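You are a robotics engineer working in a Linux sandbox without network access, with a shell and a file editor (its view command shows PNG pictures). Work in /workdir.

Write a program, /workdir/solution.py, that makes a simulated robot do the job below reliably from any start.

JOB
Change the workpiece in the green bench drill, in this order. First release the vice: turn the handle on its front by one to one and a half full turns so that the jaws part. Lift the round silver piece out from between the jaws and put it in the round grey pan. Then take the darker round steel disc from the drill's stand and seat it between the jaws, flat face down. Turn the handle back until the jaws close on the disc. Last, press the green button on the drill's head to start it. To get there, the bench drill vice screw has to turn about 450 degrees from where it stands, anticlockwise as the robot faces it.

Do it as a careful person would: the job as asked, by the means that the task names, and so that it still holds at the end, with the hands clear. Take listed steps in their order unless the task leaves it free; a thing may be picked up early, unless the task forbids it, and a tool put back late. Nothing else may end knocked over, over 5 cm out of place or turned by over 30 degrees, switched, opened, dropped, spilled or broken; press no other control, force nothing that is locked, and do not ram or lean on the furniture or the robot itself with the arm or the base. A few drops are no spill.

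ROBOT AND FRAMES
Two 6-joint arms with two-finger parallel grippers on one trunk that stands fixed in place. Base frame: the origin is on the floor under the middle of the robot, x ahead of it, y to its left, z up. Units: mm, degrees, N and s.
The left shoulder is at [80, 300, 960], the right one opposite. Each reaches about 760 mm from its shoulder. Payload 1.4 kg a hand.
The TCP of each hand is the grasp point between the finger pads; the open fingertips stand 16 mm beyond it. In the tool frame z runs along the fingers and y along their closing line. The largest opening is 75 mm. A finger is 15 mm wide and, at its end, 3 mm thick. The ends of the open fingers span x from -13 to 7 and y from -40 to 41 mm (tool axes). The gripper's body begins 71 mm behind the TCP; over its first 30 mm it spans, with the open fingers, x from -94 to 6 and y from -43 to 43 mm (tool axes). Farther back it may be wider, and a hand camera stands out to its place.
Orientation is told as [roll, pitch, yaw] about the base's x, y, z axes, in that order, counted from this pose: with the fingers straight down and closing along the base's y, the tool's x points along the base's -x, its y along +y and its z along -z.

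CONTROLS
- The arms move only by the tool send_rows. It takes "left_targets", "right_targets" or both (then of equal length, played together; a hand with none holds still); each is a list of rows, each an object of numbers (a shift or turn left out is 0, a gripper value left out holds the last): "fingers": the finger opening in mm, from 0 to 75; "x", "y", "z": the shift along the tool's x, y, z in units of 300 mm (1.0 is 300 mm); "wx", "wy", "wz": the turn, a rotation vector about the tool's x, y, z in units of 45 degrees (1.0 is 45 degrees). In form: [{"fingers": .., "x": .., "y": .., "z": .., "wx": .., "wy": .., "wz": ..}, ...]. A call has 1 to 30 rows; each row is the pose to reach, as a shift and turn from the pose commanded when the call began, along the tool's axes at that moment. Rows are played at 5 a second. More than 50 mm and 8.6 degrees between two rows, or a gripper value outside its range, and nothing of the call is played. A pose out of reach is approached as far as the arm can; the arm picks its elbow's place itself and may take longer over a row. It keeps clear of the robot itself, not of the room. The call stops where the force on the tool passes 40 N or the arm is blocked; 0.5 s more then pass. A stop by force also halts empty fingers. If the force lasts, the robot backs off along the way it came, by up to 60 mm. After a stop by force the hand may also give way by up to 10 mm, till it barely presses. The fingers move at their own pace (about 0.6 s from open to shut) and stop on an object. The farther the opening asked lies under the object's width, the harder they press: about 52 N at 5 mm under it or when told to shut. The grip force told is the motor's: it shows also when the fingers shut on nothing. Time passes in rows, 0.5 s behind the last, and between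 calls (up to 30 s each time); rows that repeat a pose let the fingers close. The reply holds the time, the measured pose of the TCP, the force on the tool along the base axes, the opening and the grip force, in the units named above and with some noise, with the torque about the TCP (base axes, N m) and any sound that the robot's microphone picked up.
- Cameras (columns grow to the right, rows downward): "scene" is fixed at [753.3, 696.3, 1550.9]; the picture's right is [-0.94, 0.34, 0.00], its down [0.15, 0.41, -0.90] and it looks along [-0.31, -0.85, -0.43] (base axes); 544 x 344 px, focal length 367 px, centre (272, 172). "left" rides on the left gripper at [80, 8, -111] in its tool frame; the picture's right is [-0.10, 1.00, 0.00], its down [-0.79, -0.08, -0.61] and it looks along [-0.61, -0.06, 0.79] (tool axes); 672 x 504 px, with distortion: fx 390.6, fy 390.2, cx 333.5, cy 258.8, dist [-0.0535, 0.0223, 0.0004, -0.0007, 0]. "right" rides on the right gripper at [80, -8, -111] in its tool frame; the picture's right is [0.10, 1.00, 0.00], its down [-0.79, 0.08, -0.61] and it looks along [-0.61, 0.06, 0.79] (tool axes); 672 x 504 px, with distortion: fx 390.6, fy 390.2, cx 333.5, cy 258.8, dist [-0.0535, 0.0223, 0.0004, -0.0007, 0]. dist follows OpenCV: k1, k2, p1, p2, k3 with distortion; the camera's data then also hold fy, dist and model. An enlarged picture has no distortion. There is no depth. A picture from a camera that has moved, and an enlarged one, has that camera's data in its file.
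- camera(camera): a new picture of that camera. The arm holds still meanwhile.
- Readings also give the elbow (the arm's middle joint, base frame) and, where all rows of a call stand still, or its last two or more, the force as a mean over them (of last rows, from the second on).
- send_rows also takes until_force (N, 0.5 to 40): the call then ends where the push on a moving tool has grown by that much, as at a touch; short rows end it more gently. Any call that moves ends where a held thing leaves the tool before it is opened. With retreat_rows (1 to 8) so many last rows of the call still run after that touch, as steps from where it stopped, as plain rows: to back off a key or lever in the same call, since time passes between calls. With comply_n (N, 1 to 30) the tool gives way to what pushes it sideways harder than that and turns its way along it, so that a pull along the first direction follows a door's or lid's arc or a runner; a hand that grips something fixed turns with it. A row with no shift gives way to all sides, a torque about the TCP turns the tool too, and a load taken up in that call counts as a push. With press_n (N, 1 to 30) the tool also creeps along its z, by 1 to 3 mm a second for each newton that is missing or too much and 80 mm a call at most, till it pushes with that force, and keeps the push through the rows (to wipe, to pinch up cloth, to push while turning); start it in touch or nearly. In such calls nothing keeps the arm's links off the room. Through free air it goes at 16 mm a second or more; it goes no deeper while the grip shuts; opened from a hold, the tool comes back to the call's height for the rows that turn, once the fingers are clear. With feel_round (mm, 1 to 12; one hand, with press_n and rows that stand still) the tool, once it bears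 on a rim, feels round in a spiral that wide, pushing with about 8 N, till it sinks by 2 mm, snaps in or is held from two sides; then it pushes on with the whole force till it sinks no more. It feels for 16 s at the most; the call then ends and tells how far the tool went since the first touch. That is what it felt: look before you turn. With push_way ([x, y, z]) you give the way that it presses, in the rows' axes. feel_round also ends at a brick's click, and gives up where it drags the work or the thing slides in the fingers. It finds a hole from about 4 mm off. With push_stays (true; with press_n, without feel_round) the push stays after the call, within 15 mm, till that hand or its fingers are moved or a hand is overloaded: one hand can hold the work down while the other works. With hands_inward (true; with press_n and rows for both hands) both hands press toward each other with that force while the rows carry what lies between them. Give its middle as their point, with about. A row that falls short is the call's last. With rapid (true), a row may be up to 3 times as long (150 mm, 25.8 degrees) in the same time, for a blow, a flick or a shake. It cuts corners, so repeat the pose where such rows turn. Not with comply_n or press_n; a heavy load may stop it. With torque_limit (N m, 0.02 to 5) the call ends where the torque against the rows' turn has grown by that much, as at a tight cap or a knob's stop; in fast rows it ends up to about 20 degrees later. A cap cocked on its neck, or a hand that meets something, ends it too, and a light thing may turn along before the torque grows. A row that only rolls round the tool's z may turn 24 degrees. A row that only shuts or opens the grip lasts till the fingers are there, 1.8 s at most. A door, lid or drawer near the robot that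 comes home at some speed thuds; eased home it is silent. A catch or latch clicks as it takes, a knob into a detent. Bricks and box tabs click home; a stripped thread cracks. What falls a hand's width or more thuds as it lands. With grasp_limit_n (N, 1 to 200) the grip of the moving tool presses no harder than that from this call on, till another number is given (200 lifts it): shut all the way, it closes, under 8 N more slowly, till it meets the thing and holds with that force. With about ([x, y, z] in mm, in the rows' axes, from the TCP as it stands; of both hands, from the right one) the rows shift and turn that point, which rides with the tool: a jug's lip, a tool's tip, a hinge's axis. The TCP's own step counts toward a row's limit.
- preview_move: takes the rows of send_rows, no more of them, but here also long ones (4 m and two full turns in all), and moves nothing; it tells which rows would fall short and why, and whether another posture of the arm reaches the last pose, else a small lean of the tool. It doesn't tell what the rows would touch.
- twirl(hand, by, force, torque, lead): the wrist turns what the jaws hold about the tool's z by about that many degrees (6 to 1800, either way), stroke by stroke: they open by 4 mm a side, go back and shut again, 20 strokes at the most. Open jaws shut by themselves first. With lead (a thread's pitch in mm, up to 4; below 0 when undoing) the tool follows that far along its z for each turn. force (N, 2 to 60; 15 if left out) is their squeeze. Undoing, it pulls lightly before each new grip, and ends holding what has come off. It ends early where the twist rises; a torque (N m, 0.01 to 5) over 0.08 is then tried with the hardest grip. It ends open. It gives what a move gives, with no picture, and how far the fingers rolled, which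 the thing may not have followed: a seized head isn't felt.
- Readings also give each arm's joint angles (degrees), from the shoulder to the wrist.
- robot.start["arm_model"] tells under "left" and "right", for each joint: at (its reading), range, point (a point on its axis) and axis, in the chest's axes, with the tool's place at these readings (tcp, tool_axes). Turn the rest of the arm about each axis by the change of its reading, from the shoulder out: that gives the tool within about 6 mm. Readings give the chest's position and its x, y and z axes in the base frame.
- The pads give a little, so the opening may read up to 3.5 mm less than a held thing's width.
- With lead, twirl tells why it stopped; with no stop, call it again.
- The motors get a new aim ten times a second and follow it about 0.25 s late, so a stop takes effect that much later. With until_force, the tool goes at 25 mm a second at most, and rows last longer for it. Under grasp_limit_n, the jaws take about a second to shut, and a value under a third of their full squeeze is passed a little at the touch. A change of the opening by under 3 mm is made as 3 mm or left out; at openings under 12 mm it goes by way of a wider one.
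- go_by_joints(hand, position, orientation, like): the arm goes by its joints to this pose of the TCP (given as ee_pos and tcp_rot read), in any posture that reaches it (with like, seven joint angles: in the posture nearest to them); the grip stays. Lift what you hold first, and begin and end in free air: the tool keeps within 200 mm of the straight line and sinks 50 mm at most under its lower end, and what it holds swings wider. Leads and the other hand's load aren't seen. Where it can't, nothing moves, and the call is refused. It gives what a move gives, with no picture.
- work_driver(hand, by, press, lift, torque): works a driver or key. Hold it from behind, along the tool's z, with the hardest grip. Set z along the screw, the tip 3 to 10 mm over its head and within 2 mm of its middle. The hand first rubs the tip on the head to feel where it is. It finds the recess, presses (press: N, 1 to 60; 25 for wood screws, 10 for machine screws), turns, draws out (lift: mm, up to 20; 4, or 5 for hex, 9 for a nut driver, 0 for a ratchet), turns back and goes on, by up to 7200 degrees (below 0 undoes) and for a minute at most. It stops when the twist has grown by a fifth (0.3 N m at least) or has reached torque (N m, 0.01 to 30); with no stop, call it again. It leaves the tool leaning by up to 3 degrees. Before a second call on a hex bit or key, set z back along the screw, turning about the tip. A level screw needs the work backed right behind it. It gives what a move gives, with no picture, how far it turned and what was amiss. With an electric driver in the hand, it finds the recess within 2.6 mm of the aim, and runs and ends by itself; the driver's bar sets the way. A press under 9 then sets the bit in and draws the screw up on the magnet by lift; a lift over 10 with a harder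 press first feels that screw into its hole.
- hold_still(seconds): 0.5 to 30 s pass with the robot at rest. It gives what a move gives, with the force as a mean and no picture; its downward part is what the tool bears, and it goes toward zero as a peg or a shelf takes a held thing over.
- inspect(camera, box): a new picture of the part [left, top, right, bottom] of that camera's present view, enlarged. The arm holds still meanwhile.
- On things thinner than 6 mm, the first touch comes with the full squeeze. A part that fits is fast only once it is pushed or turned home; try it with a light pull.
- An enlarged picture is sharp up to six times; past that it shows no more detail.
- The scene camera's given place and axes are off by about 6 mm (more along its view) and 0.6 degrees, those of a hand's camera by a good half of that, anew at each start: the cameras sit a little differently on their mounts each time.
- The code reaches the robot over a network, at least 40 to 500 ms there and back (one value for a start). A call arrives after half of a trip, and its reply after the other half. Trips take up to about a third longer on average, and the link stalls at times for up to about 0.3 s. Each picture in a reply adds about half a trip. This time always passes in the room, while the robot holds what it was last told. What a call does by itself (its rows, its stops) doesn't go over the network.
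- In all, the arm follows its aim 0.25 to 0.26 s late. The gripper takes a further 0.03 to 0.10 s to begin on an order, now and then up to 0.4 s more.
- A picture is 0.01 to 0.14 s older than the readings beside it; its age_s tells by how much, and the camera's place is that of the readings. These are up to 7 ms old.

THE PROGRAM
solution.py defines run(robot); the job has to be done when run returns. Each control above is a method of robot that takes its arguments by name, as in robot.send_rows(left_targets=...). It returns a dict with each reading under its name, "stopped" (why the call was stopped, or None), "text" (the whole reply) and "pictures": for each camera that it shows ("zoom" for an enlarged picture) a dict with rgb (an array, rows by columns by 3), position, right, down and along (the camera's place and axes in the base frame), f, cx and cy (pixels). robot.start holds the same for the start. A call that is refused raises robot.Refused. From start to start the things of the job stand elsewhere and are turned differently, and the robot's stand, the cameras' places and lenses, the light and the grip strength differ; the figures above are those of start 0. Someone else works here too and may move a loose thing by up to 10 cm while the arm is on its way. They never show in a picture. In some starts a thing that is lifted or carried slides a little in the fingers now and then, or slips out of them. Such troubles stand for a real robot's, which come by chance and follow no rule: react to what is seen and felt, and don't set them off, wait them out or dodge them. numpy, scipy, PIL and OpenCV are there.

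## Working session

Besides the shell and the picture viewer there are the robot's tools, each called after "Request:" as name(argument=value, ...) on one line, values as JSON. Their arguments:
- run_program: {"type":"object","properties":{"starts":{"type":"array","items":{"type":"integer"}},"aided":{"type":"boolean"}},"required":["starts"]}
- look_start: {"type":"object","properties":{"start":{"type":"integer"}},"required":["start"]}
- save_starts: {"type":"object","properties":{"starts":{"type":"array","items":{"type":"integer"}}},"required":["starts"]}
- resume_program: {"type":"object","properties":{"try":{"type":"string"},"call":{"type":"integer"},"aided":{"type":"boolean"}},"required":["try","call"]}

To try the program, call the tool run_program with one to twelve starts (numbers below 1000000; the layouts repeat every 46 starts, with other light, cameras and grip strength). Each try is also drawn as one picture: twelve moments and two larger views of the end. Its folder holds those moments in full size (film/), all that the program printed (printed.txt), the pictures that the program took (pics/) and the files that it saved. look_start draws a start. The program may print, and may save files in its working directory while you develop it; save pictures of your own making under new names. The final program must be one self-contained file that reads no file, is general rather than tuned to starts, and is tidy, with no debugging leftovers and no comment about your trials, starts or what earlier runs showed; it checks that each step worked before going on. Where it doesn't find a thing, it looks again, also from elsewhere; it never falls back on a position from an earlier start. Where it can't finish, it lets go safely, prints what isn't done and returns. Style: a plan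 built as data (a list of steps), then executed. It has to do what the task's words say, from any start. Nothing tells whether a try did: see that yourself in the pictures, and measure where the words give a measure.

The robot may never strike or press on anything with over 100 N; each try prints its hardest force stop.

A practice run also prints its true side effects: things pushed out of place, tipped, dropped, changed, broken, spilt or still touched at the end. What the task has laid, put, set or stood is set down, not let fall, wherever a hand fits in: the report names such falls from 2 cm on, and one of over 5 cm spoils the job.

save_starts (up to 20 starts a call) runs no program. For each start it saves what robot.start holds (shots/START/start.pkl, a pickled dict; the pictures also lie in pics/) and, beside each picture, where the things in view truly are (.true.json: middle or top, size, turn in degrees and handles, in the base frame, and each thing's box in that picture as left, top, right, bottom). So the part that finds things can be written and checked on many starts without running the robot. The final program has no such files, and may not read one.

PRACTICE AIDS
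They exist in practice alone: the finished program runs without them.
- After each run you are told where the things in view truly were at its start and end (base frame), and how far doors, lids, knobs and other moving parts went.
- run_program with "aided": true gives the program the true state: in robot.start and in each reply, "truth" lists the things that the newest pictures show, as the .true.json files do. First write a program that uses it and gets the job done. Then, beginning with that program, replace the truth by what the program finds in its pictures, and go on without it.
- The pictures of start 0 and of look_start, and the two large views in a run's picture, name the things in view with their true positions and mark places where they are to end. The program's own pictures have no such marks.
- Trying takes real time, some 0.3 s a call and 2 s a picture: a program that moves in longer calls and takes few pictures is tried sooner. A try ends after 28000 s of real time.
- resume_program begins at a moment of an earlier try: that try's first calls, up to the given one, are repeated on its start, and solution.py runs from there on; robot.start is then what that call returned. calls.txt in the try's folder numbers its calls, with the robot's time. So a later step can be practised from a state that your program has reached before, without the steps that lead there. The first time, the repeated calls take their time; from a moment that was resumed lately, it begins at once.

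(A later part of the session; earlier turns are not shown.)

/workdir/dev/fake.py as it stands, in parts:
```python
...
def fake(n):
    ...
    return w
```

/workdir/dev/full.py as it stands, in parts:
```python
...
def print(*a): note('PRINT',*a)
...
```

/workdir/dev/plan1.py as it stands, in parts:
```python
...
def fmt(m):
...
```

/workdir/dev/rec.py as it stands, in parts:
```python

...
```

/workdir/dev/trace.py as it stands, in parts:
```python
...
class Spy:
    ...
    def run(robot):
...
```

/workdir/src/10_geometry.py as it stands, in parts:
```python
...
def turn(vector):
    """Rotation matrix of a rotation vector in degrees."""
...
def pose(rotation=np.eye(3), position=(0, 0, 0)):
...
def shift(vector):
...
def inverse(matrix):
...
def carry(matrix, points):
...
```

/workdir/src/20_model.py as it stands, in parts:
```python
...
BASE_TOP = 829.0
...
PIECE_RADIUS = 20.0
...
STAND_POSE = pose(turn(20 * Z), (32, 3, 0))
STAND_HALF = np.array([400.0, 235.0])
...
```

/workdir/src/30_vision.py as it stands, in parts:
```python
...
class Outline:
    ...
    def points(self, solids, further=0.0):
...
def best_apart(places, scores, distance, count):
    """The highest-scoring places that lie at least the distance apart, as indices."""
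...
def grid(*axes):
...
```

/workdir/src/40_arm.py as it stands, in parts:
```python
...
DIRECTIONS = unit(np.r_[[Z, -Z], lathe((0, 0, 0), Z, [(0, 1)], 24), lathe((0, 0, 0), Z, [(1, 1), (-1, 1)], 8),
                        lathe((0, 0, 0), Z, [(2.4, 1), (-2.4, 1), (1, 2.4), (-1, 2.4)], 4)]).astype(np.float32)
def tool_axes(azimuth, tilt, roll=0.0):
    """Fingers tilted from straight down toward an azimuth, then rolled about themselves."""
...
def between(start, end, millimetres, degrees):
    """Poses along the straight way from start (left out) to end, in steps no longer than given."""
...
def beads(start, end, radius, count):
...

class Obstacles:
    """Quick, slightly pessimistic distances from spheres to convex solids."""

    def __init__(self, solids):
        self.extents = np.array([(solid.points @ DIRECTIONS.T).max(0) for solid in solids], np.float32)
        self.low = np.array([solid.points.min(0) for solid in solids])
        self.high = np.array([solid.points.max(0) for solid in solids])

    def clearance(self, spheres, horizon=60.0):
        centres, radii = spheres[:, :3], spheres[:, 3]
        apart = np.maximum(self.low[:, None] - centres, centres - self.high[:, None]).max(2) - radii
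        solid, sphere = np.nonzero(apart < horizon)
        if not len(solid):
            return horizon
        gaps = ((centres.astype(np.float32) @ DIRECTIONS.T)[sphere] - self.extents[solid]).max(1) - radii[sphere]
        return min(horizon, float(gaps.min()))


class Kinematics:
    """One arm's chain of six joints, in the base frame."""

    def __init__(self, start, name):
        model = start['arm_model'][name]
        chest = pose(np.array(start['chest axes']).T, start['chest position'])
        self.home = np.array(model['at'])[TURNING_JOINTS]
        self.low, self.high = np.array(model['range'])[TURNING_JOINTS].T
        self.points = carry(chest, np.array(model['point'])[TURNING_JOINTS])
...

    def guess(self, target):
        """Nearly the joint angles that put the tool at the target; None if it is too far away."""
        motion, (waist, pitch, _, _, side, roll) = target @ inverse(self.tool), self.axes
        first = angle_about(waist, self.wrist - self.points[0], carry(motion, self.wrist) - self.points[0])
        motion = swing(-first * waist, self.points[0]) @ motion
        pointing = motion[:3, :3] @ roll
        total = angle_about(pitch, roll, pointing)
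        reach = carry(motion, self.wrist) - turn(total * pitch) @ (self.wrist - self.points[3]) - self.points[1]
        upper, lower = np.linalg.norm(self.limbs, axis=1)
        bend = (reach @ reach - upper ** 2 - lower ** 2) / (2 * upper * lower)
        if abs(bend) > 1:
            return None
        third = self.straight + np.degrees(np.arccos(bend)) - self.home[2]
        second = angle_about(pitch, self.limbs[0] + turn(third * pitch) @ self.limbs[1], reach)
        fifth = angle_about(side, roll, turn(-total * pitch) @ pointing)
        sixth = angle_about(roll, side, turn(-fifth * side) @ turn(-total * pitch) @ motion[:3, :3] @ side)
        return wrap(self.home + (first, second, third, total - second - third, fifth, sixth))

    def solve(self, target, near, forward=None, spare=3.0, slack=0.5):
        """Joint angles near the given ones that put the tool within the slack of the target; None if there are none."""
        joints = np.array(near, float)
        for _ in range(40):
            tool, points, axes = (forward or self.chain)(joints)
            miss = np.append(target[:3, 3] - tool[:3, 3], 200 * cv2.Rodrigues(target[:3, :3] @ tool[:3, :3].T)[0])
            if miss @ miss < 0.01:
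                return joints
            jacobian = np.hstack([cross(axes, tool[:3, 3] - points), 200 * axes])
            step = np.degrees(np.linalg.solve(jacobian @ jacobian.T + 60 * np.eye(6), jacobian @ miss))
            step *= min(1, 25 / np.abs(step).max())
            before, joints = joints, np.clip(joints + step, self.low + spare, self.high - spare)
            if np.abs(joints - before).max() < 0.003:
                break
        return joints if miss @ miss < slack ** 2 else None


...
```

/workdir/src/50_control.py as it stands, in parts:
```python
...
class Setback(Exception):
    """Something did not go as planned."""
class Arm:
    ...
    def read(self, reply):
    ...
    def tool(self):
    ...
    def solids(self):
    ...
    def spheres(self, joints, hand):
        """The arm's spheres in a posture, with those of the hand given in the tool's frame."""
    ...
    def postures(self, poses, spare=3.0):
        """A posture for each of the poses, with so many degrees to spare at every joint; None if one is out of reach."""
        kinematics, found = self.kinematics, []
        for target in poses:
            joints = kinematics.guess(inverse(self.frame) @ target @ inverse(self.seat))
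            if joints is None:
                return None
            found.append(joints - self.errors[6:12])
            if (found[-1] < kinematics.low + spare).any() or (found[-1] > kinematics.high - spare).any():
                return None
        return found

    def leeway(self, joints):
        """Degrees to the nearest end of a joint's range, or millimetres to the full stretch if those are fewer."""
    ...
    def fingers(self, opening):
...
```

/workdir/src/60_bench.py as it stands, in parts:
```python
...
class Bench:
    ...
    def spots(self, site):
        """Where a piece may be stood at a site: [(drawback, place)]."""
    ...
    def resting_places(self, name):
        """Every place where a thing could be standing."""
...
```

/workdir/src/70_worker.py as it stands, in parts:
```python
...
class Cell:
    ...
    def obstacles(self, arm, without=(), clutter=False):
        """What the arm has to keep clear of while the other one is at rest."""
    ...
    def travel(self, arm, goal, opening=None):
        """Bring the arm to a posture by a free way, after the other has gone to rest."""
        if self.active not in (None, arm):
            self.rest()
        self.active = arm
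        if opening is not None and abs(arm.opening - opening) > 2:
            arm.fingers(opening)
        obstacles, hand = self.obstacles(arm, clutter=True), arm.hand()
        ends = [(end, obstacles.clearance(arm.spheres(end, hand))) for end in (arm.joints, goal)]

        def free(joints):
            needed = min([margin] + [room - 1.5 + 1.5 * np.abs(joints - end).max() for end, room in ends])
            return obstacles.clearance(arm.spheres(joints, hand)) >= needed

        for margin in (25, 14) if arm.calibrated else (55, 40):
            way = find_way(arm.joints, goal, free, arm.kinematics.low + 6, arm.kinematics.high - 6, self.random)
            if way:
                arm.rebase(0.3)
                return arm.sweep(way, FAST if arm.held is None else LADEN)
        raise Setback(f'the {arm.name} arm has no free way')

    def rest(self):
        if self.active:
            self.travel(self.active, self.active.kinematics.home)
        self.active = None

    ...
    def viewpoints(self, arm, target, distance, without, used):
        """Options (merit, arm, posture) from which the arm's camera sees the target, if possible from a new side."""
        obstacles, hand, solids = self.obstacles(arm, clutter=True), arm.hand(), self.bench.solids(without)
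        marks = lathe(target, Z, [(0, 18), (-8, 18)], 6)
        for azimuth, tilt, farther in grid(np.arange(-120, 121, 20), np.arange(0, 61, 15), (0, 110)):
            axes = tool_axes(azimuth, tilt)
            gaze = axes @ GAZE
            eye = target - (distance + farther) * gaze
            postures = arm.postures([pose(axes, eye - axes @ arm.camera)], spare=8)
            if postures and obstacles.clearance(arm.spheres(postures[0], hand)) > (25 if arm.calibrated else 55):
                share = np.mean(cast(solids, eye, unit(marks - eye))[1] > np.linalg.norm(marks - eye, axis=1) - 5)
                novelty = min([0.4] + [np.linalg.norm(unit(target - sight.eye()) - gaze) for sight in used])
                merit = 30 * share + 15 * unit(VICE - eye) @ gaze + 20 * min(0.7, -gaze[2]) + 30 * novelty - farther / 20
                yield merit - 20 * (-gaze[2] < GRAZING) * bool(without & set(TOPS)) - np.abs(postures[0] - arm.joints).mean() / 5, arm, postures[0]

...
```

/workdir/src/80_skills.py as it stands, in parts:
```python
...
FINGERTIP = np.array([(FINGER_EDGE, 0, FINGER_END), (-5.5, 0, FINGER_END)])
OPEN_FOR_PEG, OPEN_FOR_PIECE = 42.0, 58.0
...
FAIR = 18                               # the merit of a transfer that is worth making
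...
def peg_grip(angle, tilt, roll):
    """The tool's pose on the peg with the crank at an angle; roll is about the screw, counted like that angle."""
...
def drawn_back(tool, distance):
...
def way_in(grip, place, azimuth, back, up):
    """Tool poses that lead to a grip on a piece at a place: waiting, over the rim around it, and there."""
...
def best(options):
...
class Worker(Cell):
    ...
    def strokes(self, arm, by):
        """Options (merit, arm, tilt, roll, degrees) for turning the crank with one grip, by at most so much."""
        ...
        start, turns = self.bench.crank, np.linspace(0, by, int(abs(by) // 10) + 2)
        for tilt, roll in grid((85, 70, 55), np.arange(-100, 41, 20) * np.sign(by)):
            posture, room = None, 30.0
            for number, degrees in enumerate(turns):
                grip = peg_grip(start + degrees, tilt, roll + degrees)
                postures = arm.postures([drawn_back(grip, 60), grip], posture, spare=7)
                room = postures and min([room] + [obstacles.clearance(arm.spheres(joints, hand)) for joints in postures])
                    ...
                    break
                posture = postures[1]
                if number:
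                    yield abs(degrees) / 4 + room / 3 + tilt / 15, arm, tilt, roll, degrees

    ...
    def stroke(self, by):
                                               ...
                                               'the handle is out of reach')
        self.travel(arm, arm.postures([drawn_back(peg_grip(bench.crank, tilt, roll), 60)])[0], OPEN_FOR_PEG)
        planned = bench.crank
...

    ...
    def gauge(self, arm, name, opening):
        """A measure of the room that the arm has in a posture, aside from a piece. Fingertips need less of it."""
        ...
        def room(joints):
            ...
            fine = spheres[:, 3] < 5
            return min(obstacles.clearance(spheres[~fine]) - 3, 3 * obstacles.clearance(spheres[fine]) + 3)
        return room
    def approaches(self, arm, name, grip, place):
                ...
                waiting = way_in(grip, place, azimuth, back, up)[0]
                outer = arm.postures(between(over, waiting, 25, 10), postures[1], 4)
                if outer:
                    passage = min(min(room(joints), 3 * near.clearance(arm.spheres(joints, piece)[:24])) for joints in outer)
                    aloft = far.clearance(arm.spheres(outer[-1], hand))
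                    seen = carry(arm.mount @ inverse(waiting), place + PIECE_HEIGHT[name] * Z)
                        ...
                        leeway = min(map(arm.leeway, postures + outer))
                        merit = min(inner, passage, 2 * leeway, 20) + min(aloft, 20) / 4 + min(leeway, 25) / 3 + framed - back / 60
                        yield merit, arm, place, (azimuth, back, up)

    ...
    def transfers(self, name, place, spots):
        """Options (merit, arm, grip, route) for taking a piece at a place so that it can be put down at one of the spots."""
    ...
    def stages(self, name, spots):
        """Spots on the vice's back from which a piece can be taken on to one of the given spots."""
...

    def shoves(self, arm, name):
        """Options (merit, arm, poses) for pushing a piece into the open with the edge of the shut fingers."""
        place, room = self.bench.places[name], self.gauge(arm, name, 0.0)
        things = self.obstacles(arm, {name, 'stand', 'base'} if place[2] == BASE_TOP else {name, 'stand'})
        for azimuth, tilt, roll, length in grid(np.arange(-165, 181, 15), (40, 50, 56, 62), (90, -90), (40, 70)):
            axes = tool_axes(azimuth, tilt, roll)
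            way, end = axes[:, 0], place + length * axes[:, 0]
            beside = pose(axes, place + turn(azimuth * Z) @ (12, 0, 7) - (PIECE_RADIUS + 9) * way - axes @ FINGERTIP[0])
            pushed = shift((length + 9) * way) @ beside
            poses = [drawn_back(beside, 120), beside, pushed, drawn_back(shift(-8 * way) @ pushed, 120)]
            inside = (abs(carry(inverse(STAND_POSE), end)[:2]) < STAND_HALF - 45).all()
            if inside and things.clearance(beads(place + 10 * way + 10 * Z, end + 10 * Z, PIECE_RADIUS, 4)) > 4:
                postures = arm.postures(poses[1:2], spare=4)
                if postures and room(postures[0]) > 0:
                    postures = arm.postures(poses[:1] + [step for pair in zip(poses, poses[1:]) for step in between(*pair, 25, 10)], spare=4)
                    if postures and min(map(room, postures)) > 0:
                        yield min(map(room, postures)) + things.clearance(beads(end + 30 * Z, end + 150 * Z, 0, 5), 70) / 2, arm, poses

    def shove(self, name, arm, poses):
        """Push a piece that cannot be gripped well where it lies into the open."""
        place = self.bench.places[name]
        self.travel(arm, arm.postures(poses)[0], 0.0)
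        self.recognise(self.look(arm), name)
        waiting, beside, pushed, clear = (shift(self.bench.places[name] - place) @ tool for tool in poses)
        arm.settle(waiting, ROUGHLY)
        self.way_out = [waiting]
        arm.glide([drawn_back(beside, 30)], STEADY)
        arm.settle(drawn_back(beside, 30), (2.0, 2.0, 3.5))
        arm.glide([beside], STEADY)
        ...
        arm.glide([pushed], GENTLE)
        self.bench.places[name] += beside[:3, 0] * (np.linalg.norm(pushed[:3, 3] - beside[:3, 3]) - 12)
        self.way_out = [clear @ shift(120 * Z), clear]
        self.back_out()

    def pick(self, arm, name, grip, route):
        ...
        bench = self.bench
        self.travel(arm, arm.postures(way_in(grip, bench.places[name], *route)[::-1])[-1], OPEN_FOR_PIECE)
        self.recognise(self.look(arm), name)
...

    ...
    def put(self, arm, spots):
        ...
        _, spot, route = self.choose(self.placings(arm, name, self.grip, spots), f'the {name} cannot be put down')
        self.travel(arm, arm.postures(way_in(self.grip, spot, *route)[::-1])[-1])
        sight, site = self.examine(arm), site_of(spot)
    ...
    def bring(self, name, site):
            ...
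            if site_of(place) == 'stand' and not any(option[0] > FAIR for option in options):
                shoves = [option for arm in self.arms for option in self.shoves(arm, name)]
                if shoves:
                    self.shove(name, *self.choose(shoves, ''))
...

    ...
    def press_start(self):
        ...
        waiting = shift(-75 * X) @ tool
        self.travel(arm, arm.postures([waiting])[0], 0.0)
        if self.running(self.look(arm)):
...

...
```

```bash
cd /workdir && python - <<'E'
def sub(path, old, new, count=1):
    s=open(path).read(); assert s.count(old)>=1, (path, old); open(path,'w').write(s.replace(old,new,count))
sub('src/40_arm.py','''    def guess(self, target):
        """Nearly the joint angles that put the tool at the target; None if it is too far away."""''','''    def posture(self, target):
        """The joint angles that put the tool at the target, whatever their ranges; None if it is too far away."""''')
sub('src/40_arm.py','''        """Joint angles near the given ones that put the tool within the slack of the target; None if there are none."""''',
'''        """Joint angles in their ranges, near the given ones, that put the tool within the slack of the target, or None."""''')
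sub('src/50_control.py','kinematics.guess(','kinematics.posture(')
sub('src/70_worker.py','''    def rest(self):''','''    def reach(self, arm, tool, opening=None):
        """Travel to a pose of the tool."""
        postures = arm.postures([tool], 0.0)
        if not postures:
            raise Setback(f'the {arm.name} arm does not reach so far')
        self.travel(arm, postures[0], opening)

    def rest(self):''')
p='src/80_skills.py'
sub(p,'''            posture, room = None, 30.0
''','''            room = 30.0
''')
sub(p,"grip], posture, spare=7)","grip], spare=7)")
sub(p,"                posture = postures[1]\n","")
sub(p,"self.travel(arm, arm.postures([drawn_back(peg_grip(bench.crank, tilt, roll), 60)])[0], OPEN_FOR_PEG)","self.reach(arm, drawn_back(peg_grip(bench.crank, tilt, roll), 60), OPEN_FOR_PEG)")
sub(p,"between(over, waiting, 25, 10), postures[1], 4)","between(over, waiting, 25, 10), spare=4)")
sub(p,"self.travel(arm, arm.postures(poses)[0], 0.0)","self.reach(arm, poses[0], 0.0)")
sub(p,"self.travel(arm, arm.postures(way_in(grip, bench.places[name], *route)[::-1])[-1], OPEN_FOR_PIECE)","self.reach(arm, way_in(grip, bench.places[name], *route)[0], OPEN_FOR_PIECE)")
sub(p,"self.travel(arm, arm.postures(way_in(self.grip, spot, *route)[::-1])[-1])","self.reach(arm, way_in(self.grip, spot, *route)[0])")
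sub(p,"self.travel(arm, arm.postures([waiting])[0], 0.0)","self.reach(arm, waiting, 0.0)")
E
export OMP_NUM_THREADS=1; sed -n 5,30p dev/plan1.py; (python dev/plan1.py 0 5 > v/p1.txt &  python dev/plan1.py 19 28 > v/p2.txt; wait); cat v/p1.txt v/p2.txt; python - <<'E' 2>&1 | cut -c1-130 | grep -v "^$" | head -26
exec(open('/workdir/dev/fake.py').read())
import cProfile,pstats
w=fake(28); b=w.bench; b.crank+=462
b.places['silver piece']=np.r_[b.places['pan'][:2],774]
def f():
    sp=list(w.stages('steel disc',b.spots('jaws'))); best(w.transfers('steel disc',b.places['steel disc'],sp))
    print(len([o for a in w.arms for o in w.shoves(a,'steel disc')]))
cProfile.run('f()','/tmp/prof'); pstats.Stats('/tmp/prof').strip_dirs().sort_stats('cumtime').print_stats(20)
E
```

```text
    return f'{m[1].name[0]}{m[0]:.0f} t{tilt} h{tip_height(m[2]):.0f} {tuple(int(x) for x in m[3])}'
for n in [int(a) for a in sys.argv[1:]]:
    w=fake(n); b=w.bench; t=time.time(); b.crank+=435; out=[]
    for name,site in (('silver piece','pan'),('steel disc','jaws')):
        for k in range(5):
            place=b.places[name]
            if site_of(place)==site: break
            spots=b.spots(site); m=best(w.transfers(name,place,spots))
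            if not m: spots=list(w.stages(name,spots)); m=best(w.transfers(name,place,spots))
            if not m and site_of(place)=='stand':
                m=best(o for a in w.arms for o in w.shoves(a,name))
                if not m: out.append('NO SHOVE'); break
                b.places[name]=place+m[2][1][:3,0]*(np.linalg.norm(m[2][2][:3,3]-m[2][1][:3,3])-12); b.places[name][2]=place[2]; out.append(f'shove {m[1].name[0]}{m[0]:.0f} to {b.places[name][:2]}'); continue
            out.append(fmt(m))
            if not m: break
            del b.places[name]; p=best(w.placings(m[1],name,m[2],spots)); b.places[name]=p[2]; out[-1]+=f'>{p[2][0]:.0f}{tuple(int(x) for x in p[3])}'
    print(n,' | '.join(out),round(time.time()-t),flush=True)
0 r45 t75 h18 (45, 70, 4)>-121(45, 70, 4) | r45 t50 h8 (30, 70, 4)>-211(105, 110, 4) | r49 t50 h5 (45, 110, 4)>-121(30, 70, 4) | r46 t75 h8 (45, 70, 4)>-3(45, 70, 4) 36
5 r48 t80 h18 (90, 70, 4)>-121(45, 70, 4) | r51 t42 h5 (45, 70, 4)>-181(60, 70, 4) | shove l37 to [-295.  -15.] | l47 t56 h5 (30, 45, 45)>-121(-60, 70, 4) | r49 t80 h8 (45, 70, 4)>-3(90, 70, 4) 54
19 r24 t85 h18 (45, 70, 4)>-121(75, 70, 4) | r25 t56 h11 (45, 70, 4)>-195(90, 110, 4) | l35 t56 h5 (-30, 110, 4)>-146(0, 70, 4) | r26 t85 h8 (75, 70, 4)>-3(45, 70, 4) 16
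28 r45 t75 h18 (45, 70, 4)>-121(45, 70, 4) | r51 t42 h5 (30, 70, 4)>-294(15, 70, 4) | l8 t56 h11 (-75, 110, 4)>-146(-30, 70, 4) | r46 t75 h8 (30, 70, 4)>-3(45, 70, 4) 29
40
Sun Jan  3 01:47:36 2027    /tmp/prof
         3566932 function calls (3503850 primitive calls) in 7.438 seconds
   Ordered by: cumulative time
   List reduced from 201 to 20 due to restriction <20>
   ncalls  tottime  percall  cumtime  percall filename:lineno(function)
        1    0.000    0.000    7.438    7.438 {built-in method builtins.exec}
        1    0.000    0.000    7.438    7.438 <string>:1(<module>)
        1    0.000    0.000    7.438    7.438 <stdin>:5(f)
39466/5903    0.006    0.000    6.121    0.001 {built-in method builtins.max}
     71/4    0.000    0.000    6.121    1.530 80_skills.py:58(best)
       17    0.000    0.000    6.121    0.360 80_skills.py:179(transfers)
      903    0.018    0.000    6.118    0.007 80_skills.py:152(approaches)
        4    0.000    0.000    5.397    1.349 80_skills.py:188(stages)
36780/7328    0.010    0.000    4.430    0.001 {built-in method builtins.min}
    17709    1.397    0.000    3.836    0.000 40_arm.py:36(clearance)
     6194    0.046    0.000    3.686    0.001 80_skills.py:146(room)
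     4625    0.008    0.000    3.054    0.001 80_skills.py:165(<genexpr>)
   140946    2.402    0.000    2.402    0.000 {method 'reduce' of 'numpy.ufunc' objects}
    62086    0.021    0.000    2.330    0.000 {method 'max' of 'numpy.ndarray' objects}
    62930    0.013    0.000    2.312    0.000 _methods.py:41(_amax)
      260    0.001    0.000    1.775    0.007 80_skills.py:174(placings)
       42    0.016    0.000    1.317    0.031 80_skills.py:195(shoves)
    10819    0.025    0.000    1.168    0.000 50_control.py:81(spheres)
     3264    0.046    0.000    1.068    0.000 50_control.py:86(postures)
     7639    0.177    0.000    0.923    0.000 40_arm.py:75(posture)
```

```bash
cd /workdir && python - <<'E'
def sub(path, old, new, count=1):
    s=open(path).read(); assert s.count(old)>=1, (path, old); open(path,'w').write(s.replace(old,new,count))
p='src/40_arm.py'
s=open(p).read()
a=s.index("class Obstacles"); b=s.index("class Kinematics")
s=s[:a]+'''class Obstacles:
    """Quick, slightly pessimistic distances from spheres to convex solids."""

    def __init__(self, solids):
        self.extents = np.array([(solid.points @ DIRECTIONS.T).max(0) for solid in solids], np.float32)
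        self.low = np.array([solid.points.min(0) for solid in solids], np.float32).T[..., None]
        self.high = np.array([solid.points.max(0) for solid in solids], np.float32).T[..., None]

    def clearance(self, spheres, horizon=30.0):
        """The least distance of any of the spheres (rows of x, y, z, radius), if it is under the horizon."""
        columns = np.ascontiguousarray(spheres.T, np.float32)
        centres, radii = columns[:3, None], columns[3]
        solid, sphere = np.nonzero(np.maximum(self.low - centres, centres - self.high).max(0) - radii < horizon)
        if not len(solid):
            return horizon
        gaps = (columns[:3, sphere].T @ DIRECTIONS.T - self.extents[solid]).max(1) - radii[sphere]
        return min(horizon, float(gaps.min()))


'''+s[b:]
open(p,'w').write(s)
p='src/70_worker.py'
sub(p,"obstacles.clearance(arm.spheres(end, hand)))","obstacles.clearance(arm.spheres(end, hand), 60))")
sub(p,"obstacles.clearance(arm.spheres(joints, hand)) >= needed","obstacles.clearance(arm.spheres(joints, hand), margin) >= needed")
sub(p,"obstacles.clearance(arm.spheres(postures[0], hand)) > (25","obstacles.clearance(arm.spheres(postures[0], hand), 60) > (25")
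p='src/80_skills.py'
sub(p,"obstacles.clearance(spheres[~fine]) - 3, 3 * obstacles.clearance(spheres[fine]) + 3)","obstacles.clearance(spheres[~fine], 23) - 3, 3 * obstacles.clearance(spheres[fine], 6) + 3)")
sub(p,"near.clearance(arm.spheres(joints, piece)[:24])","near.clearance(arm.spheres(joints, piece)[:24], 7)")
sub(p,"far.clearance(arm.spheres(outer[-1], hand))","far.clearance(arm.spheres(outer[-1], hand), 20)")
sub(p,"min(aloft, 20) / 4","aloft / 4")
sub(p,"min(inner, passage, 2 * leeway, 20)","min(inner, passage, 2 * leeway)")
s=open(p).read()
a=s.index("    def shoves("); b=s.index("    def shove(self")
s=s[:a]+'''    def shoves(self, arm, name):
        """Options (merit, arm, poses, end) for pushing a piece along with the edge of the shut fingers."""
        place, room = self.bench.places[name], self.gauge(arm, name, 0.0)
        things = self.obstacles(arm, {name, 'stand', 'base'} if place[2] == BASE_TOP else {name, 'stand'})
        for azimuth, tilt, roll, length in grid(np.arange(-165, 181, 15), (30, 40, 50, 56, 62, 70), (90, -90), (40, 70)):
            axes = tool_axes(azimuth, tilt, roll)
            way, end = axes[:, 0], place + length * axes[:, 0]
            beside = pose(axes, place + turn(azimuth * Z) @ (12, 0, 7) - (PIECE_RADIUS + 9) * way - axes @ FINGERTIP[0])
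            pushed = shift((length + 9) * way) @ beside
            poses = [drawn_back(beside, 120), beside, pushed, drawn_back(shift(-8 * way) @ pushed, 120)]
            inside = (abs(carry(inverse(STAND_POSE), end)[:2]) < STAND_HALF - 45).all()
            if inside and things.clearance(beads(place + 10 * way + 10 * Z, end + 10 * Z, PIECE_RADIUS, 4)) > 4:
                postures = arm.postures(poses[1:2], spare=4)
                if postures and room(postures[0]) > 0:
                    postures = arm.postures(poses[:1] + [step for pair in zip(poses, poses[1:]) for step in between(*pair, 25, 10)], 4)
                    merit = postures and min(min(room(joints), 2 * arm.leeway(joints)) for joints in postures)
                    if postures and merit > 0:
                        yield merit + things.clearance(beads(end + 30 * Z, end + 150 * Z, 0, 5), 70) / 4, arm, poses, end

    def useful_shoves(self, name, spots):
        """The best shoves to different ends, rated also by how well the piece can be taken from there to one of the spots."""
        options = [option for arm in self.arms for option in self.shoves(arm, name)]
        for index in best_apart(np.array([option[3] for option in options]), [option[0] for option in options], 25, 5):
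            merit, arm, poses, end = options[index]
            onward = best(self.transfers(name, end, spots))
            yield merit + (min(onward[0], 2 * FAIR) / 2 if onward else 0), arm, poses, end

'''+s[b:]
s=s.replace("def shove(self, name, arm, poses):","def shove(self, name, arm, poses, end):")
s=s.replace("        self.bench.places[name] += beside[:3, 0] * (np.linalg.norm(pushed[:3, 3] - beside[:3, 3]) - 12)\n","        self.bench.places[name] = self.bench.places[name] + end - place\n")
s=s.replace("shoves = [option for arm in self.arms for option in self.shoves(arm, name)]\n                if shoves","shoves = list(self.useful_shoves(name, spots))\n                if shoves")
open(p,'w').write(s)
E
cat > dev/plan6.py <<'E'
# reach of the disc over its start places and places it may be moved to
exec(open('/workdir/dev/plan1.py').read().split('for n in')[0])
def chain(w,name,spots):
    b=w.bench; out=[]
    for k in range(4):
        m=best(w.transfers(name,b.places[name],spots))
        if not m or m[0]<=FAIR:
            s=best(w.useful_shoves(name,spots))
            if s: b.places[name]=s[3]; out.append(f'shove {s[1].name[0]}{s[0]:.0f}>{s[3][:2]}'); continue
        out.append(fmt(m)); break
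    return out,m
K=int(sys.argv[1])
for n in [int(a) for a in sys.argv[2:]]:
    w=fake(n); b=w.bench; t=time.time(); b.crank+=450; rng=np.random.default_rng(n); name='steel disc'
    b.places['silver piece']=np.r_[b.places['pan'][:2],774]; spots=list(w.stages(name,b.spots('jaws'))); old=b.places[name]
    R=b.resting_places(name); d=np.linalg.norm(R-old,axis=1); R=R[(d>60)&(d<100)&(R[:,2]==770)&(np.linalg.norm(R-b.places['pan'],axis=1)>95)&(abs(carry(inverse(STAND_POSE),R)[:,:2])<STAND_HALF-25).all(1)]
    for k,p in enumerate([old]+list(rng.choice(R,K))):
        b.places[name]=p; out,m=chain(w,name,spots)
        if len(out)>1 or not m or m[0]<25: print(n,'*' if k==0 else ' ',p[:2],' | '.join(out),flush=True)
    print(n,'done',round(time.time()-t),end='; ',flush=True)
E
export OMP_NUM_THREADS=1; (timeout 570 python dev/plan6.py 4 28 19 17 7 39 30 16 > v/p1.txt &  timeout 570 python dev/plan6.py 4 0 8 5 31 42 20 1  > v/p2.txt; wait); cat v/p1.txt v/p2.txt
```

```text
28 * [-219.   66.] shove l33>[-199.  101.] | l45 t56 h5 (-60, 110, 4)
28   [-148.   31.] shove l-2>[-168.   -4.] | NONE
28   [-271.   29.] shove l40>[-339.   11.] | r50 t42 h5 (0, 70, 4)
28 done 17; 19 done 12; 17   [-123.   -3.] NONE
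17   [-261.   37.] shove r50>[-329.   19.] | r48 t56 h5 (-30, 110, 4)
17 done 20; 7 * [-205.  143.] shove l35>[-216.  104.] | shove l26>[-236.   69.] | shove l39>[-285.   20.] | r34 t56 h5 (0, 110, 4)
7   [-121.  156.] shove l8>[-140.   88.] | shove l6>[-150.   49.] | shove l2>[-185.  -11.] | NONE
7   [-161.   90.] shove l14>[-196.   29.] | shove l0>[-196.  -11.] | NONE
7   [-140.   77.] shove l5>[-150.   38.] | shove l2>[-185.  -22.] | NONE
7   [-134.  155.] shove l20>[-144.  117.] | shove l16>[-155.   78.] | shove l8>[-165.   39.] | shove l11>[-185.    5.]
7 done 25; 39   [-244.  107.] shove l25>[-224.   72.] | shove l9>[-214.   34.] | NONE
39   [-274.   24.] shove l39>[-274.  -16.] | l28 t56 h5 (15, 110, 4)
39 done 11; 30   [-131.    7.] NONE
30   [-208.   18.] shove l8>[-169.   28.] | shove r4>[-189.   -6.] | NONE
30 done 12; 16   [-269.   34.] shove l52>[-329.   -1.] | r48 t56 h5 (0, 110, 4)
16   [-266.   39.] shove l50>[-327.    4.] | r48 t56 h5 (0, 110, 4)
16   [-240.   36.] shove l42>[-205.   97.] | l40 t56 h5 (-60, 110, 4)
16   [-270.   -9.] shove l29>[-305.  -29.] | l26 t56 h5 (-15, 110, 4)
16 done 29; 0   [-261.   37.] shove l50>[-311.  -13.] | r49 t50 h5 (30, 110, 4)
0   [-261.  -10.] shove l40>[-311.  -60.] | r49 t50 h5 (45, 110, 4)
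0 done 39; 8 * [-214.   46.] shove l39>[-164.   95.] | l41 t42 h5 (-75, 70, 4)
8 done 21; 5 * [-237.   18.] shove l41>[-297.  -17.] | l49 t50 h5 (30, 45, 45)
5   [-148.  -16.] NONE
5   [-153.   -5.] NONE
5 done 22; 31   [-194.   15.] shove r4>[-222.  -14.] | shove l3>[-187.    6.] | shove r3>[-207.  -28.] | NONE
31 done 18; 42   [-153.   55.] shove l10>[-181.   27.] | shove l8>[-209.   -2.] | NONE
42   [-206.   14.] shove l9>[-267.  -21.] | shove l31>[-301.  -41.] | r47 t50 h5 (15, 45, 45)
42 done 20; 20   [-203.   -6.] shove l-1>[-163.   -6.] | NONE
20   [-192.   11.] shove l2>[-143.   60.] | shove l2>[-163.   26.] | shove l2>[-183.   -9.] | NONE
20 done 13; 1 done 17; 
```

```bash
cd /workdir; ls; wc -l src/*.py; cat build.sh
```

```text
build.sh
dev
pics
runs
shots
solution.py
src
src_ctx2
src_ctx3
start0
tools
v
  137 src/10_geometry.py
  102 src/20_model.py
  308 src/30_vision.py
  179 src/40_arm.py
  200 src/50_control.py
   95 src/60_bench.py
  183 src/70_worker.py
  402 src/80_skills.py
   40 src/90_plan.py
 1646 total
#!/bin/bash
# ./build.sh -> final ; ./build.sh dev/eN.py -> traced development build
cd /workdir
if [ -z "$1" ]; then cat src/*.py > solution.py; else cat src/*.py dev/rec.py dev/trace.py $1 > solution.py; fi
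python -c "import ast;ast.parse(open('solution.py').read())"
```

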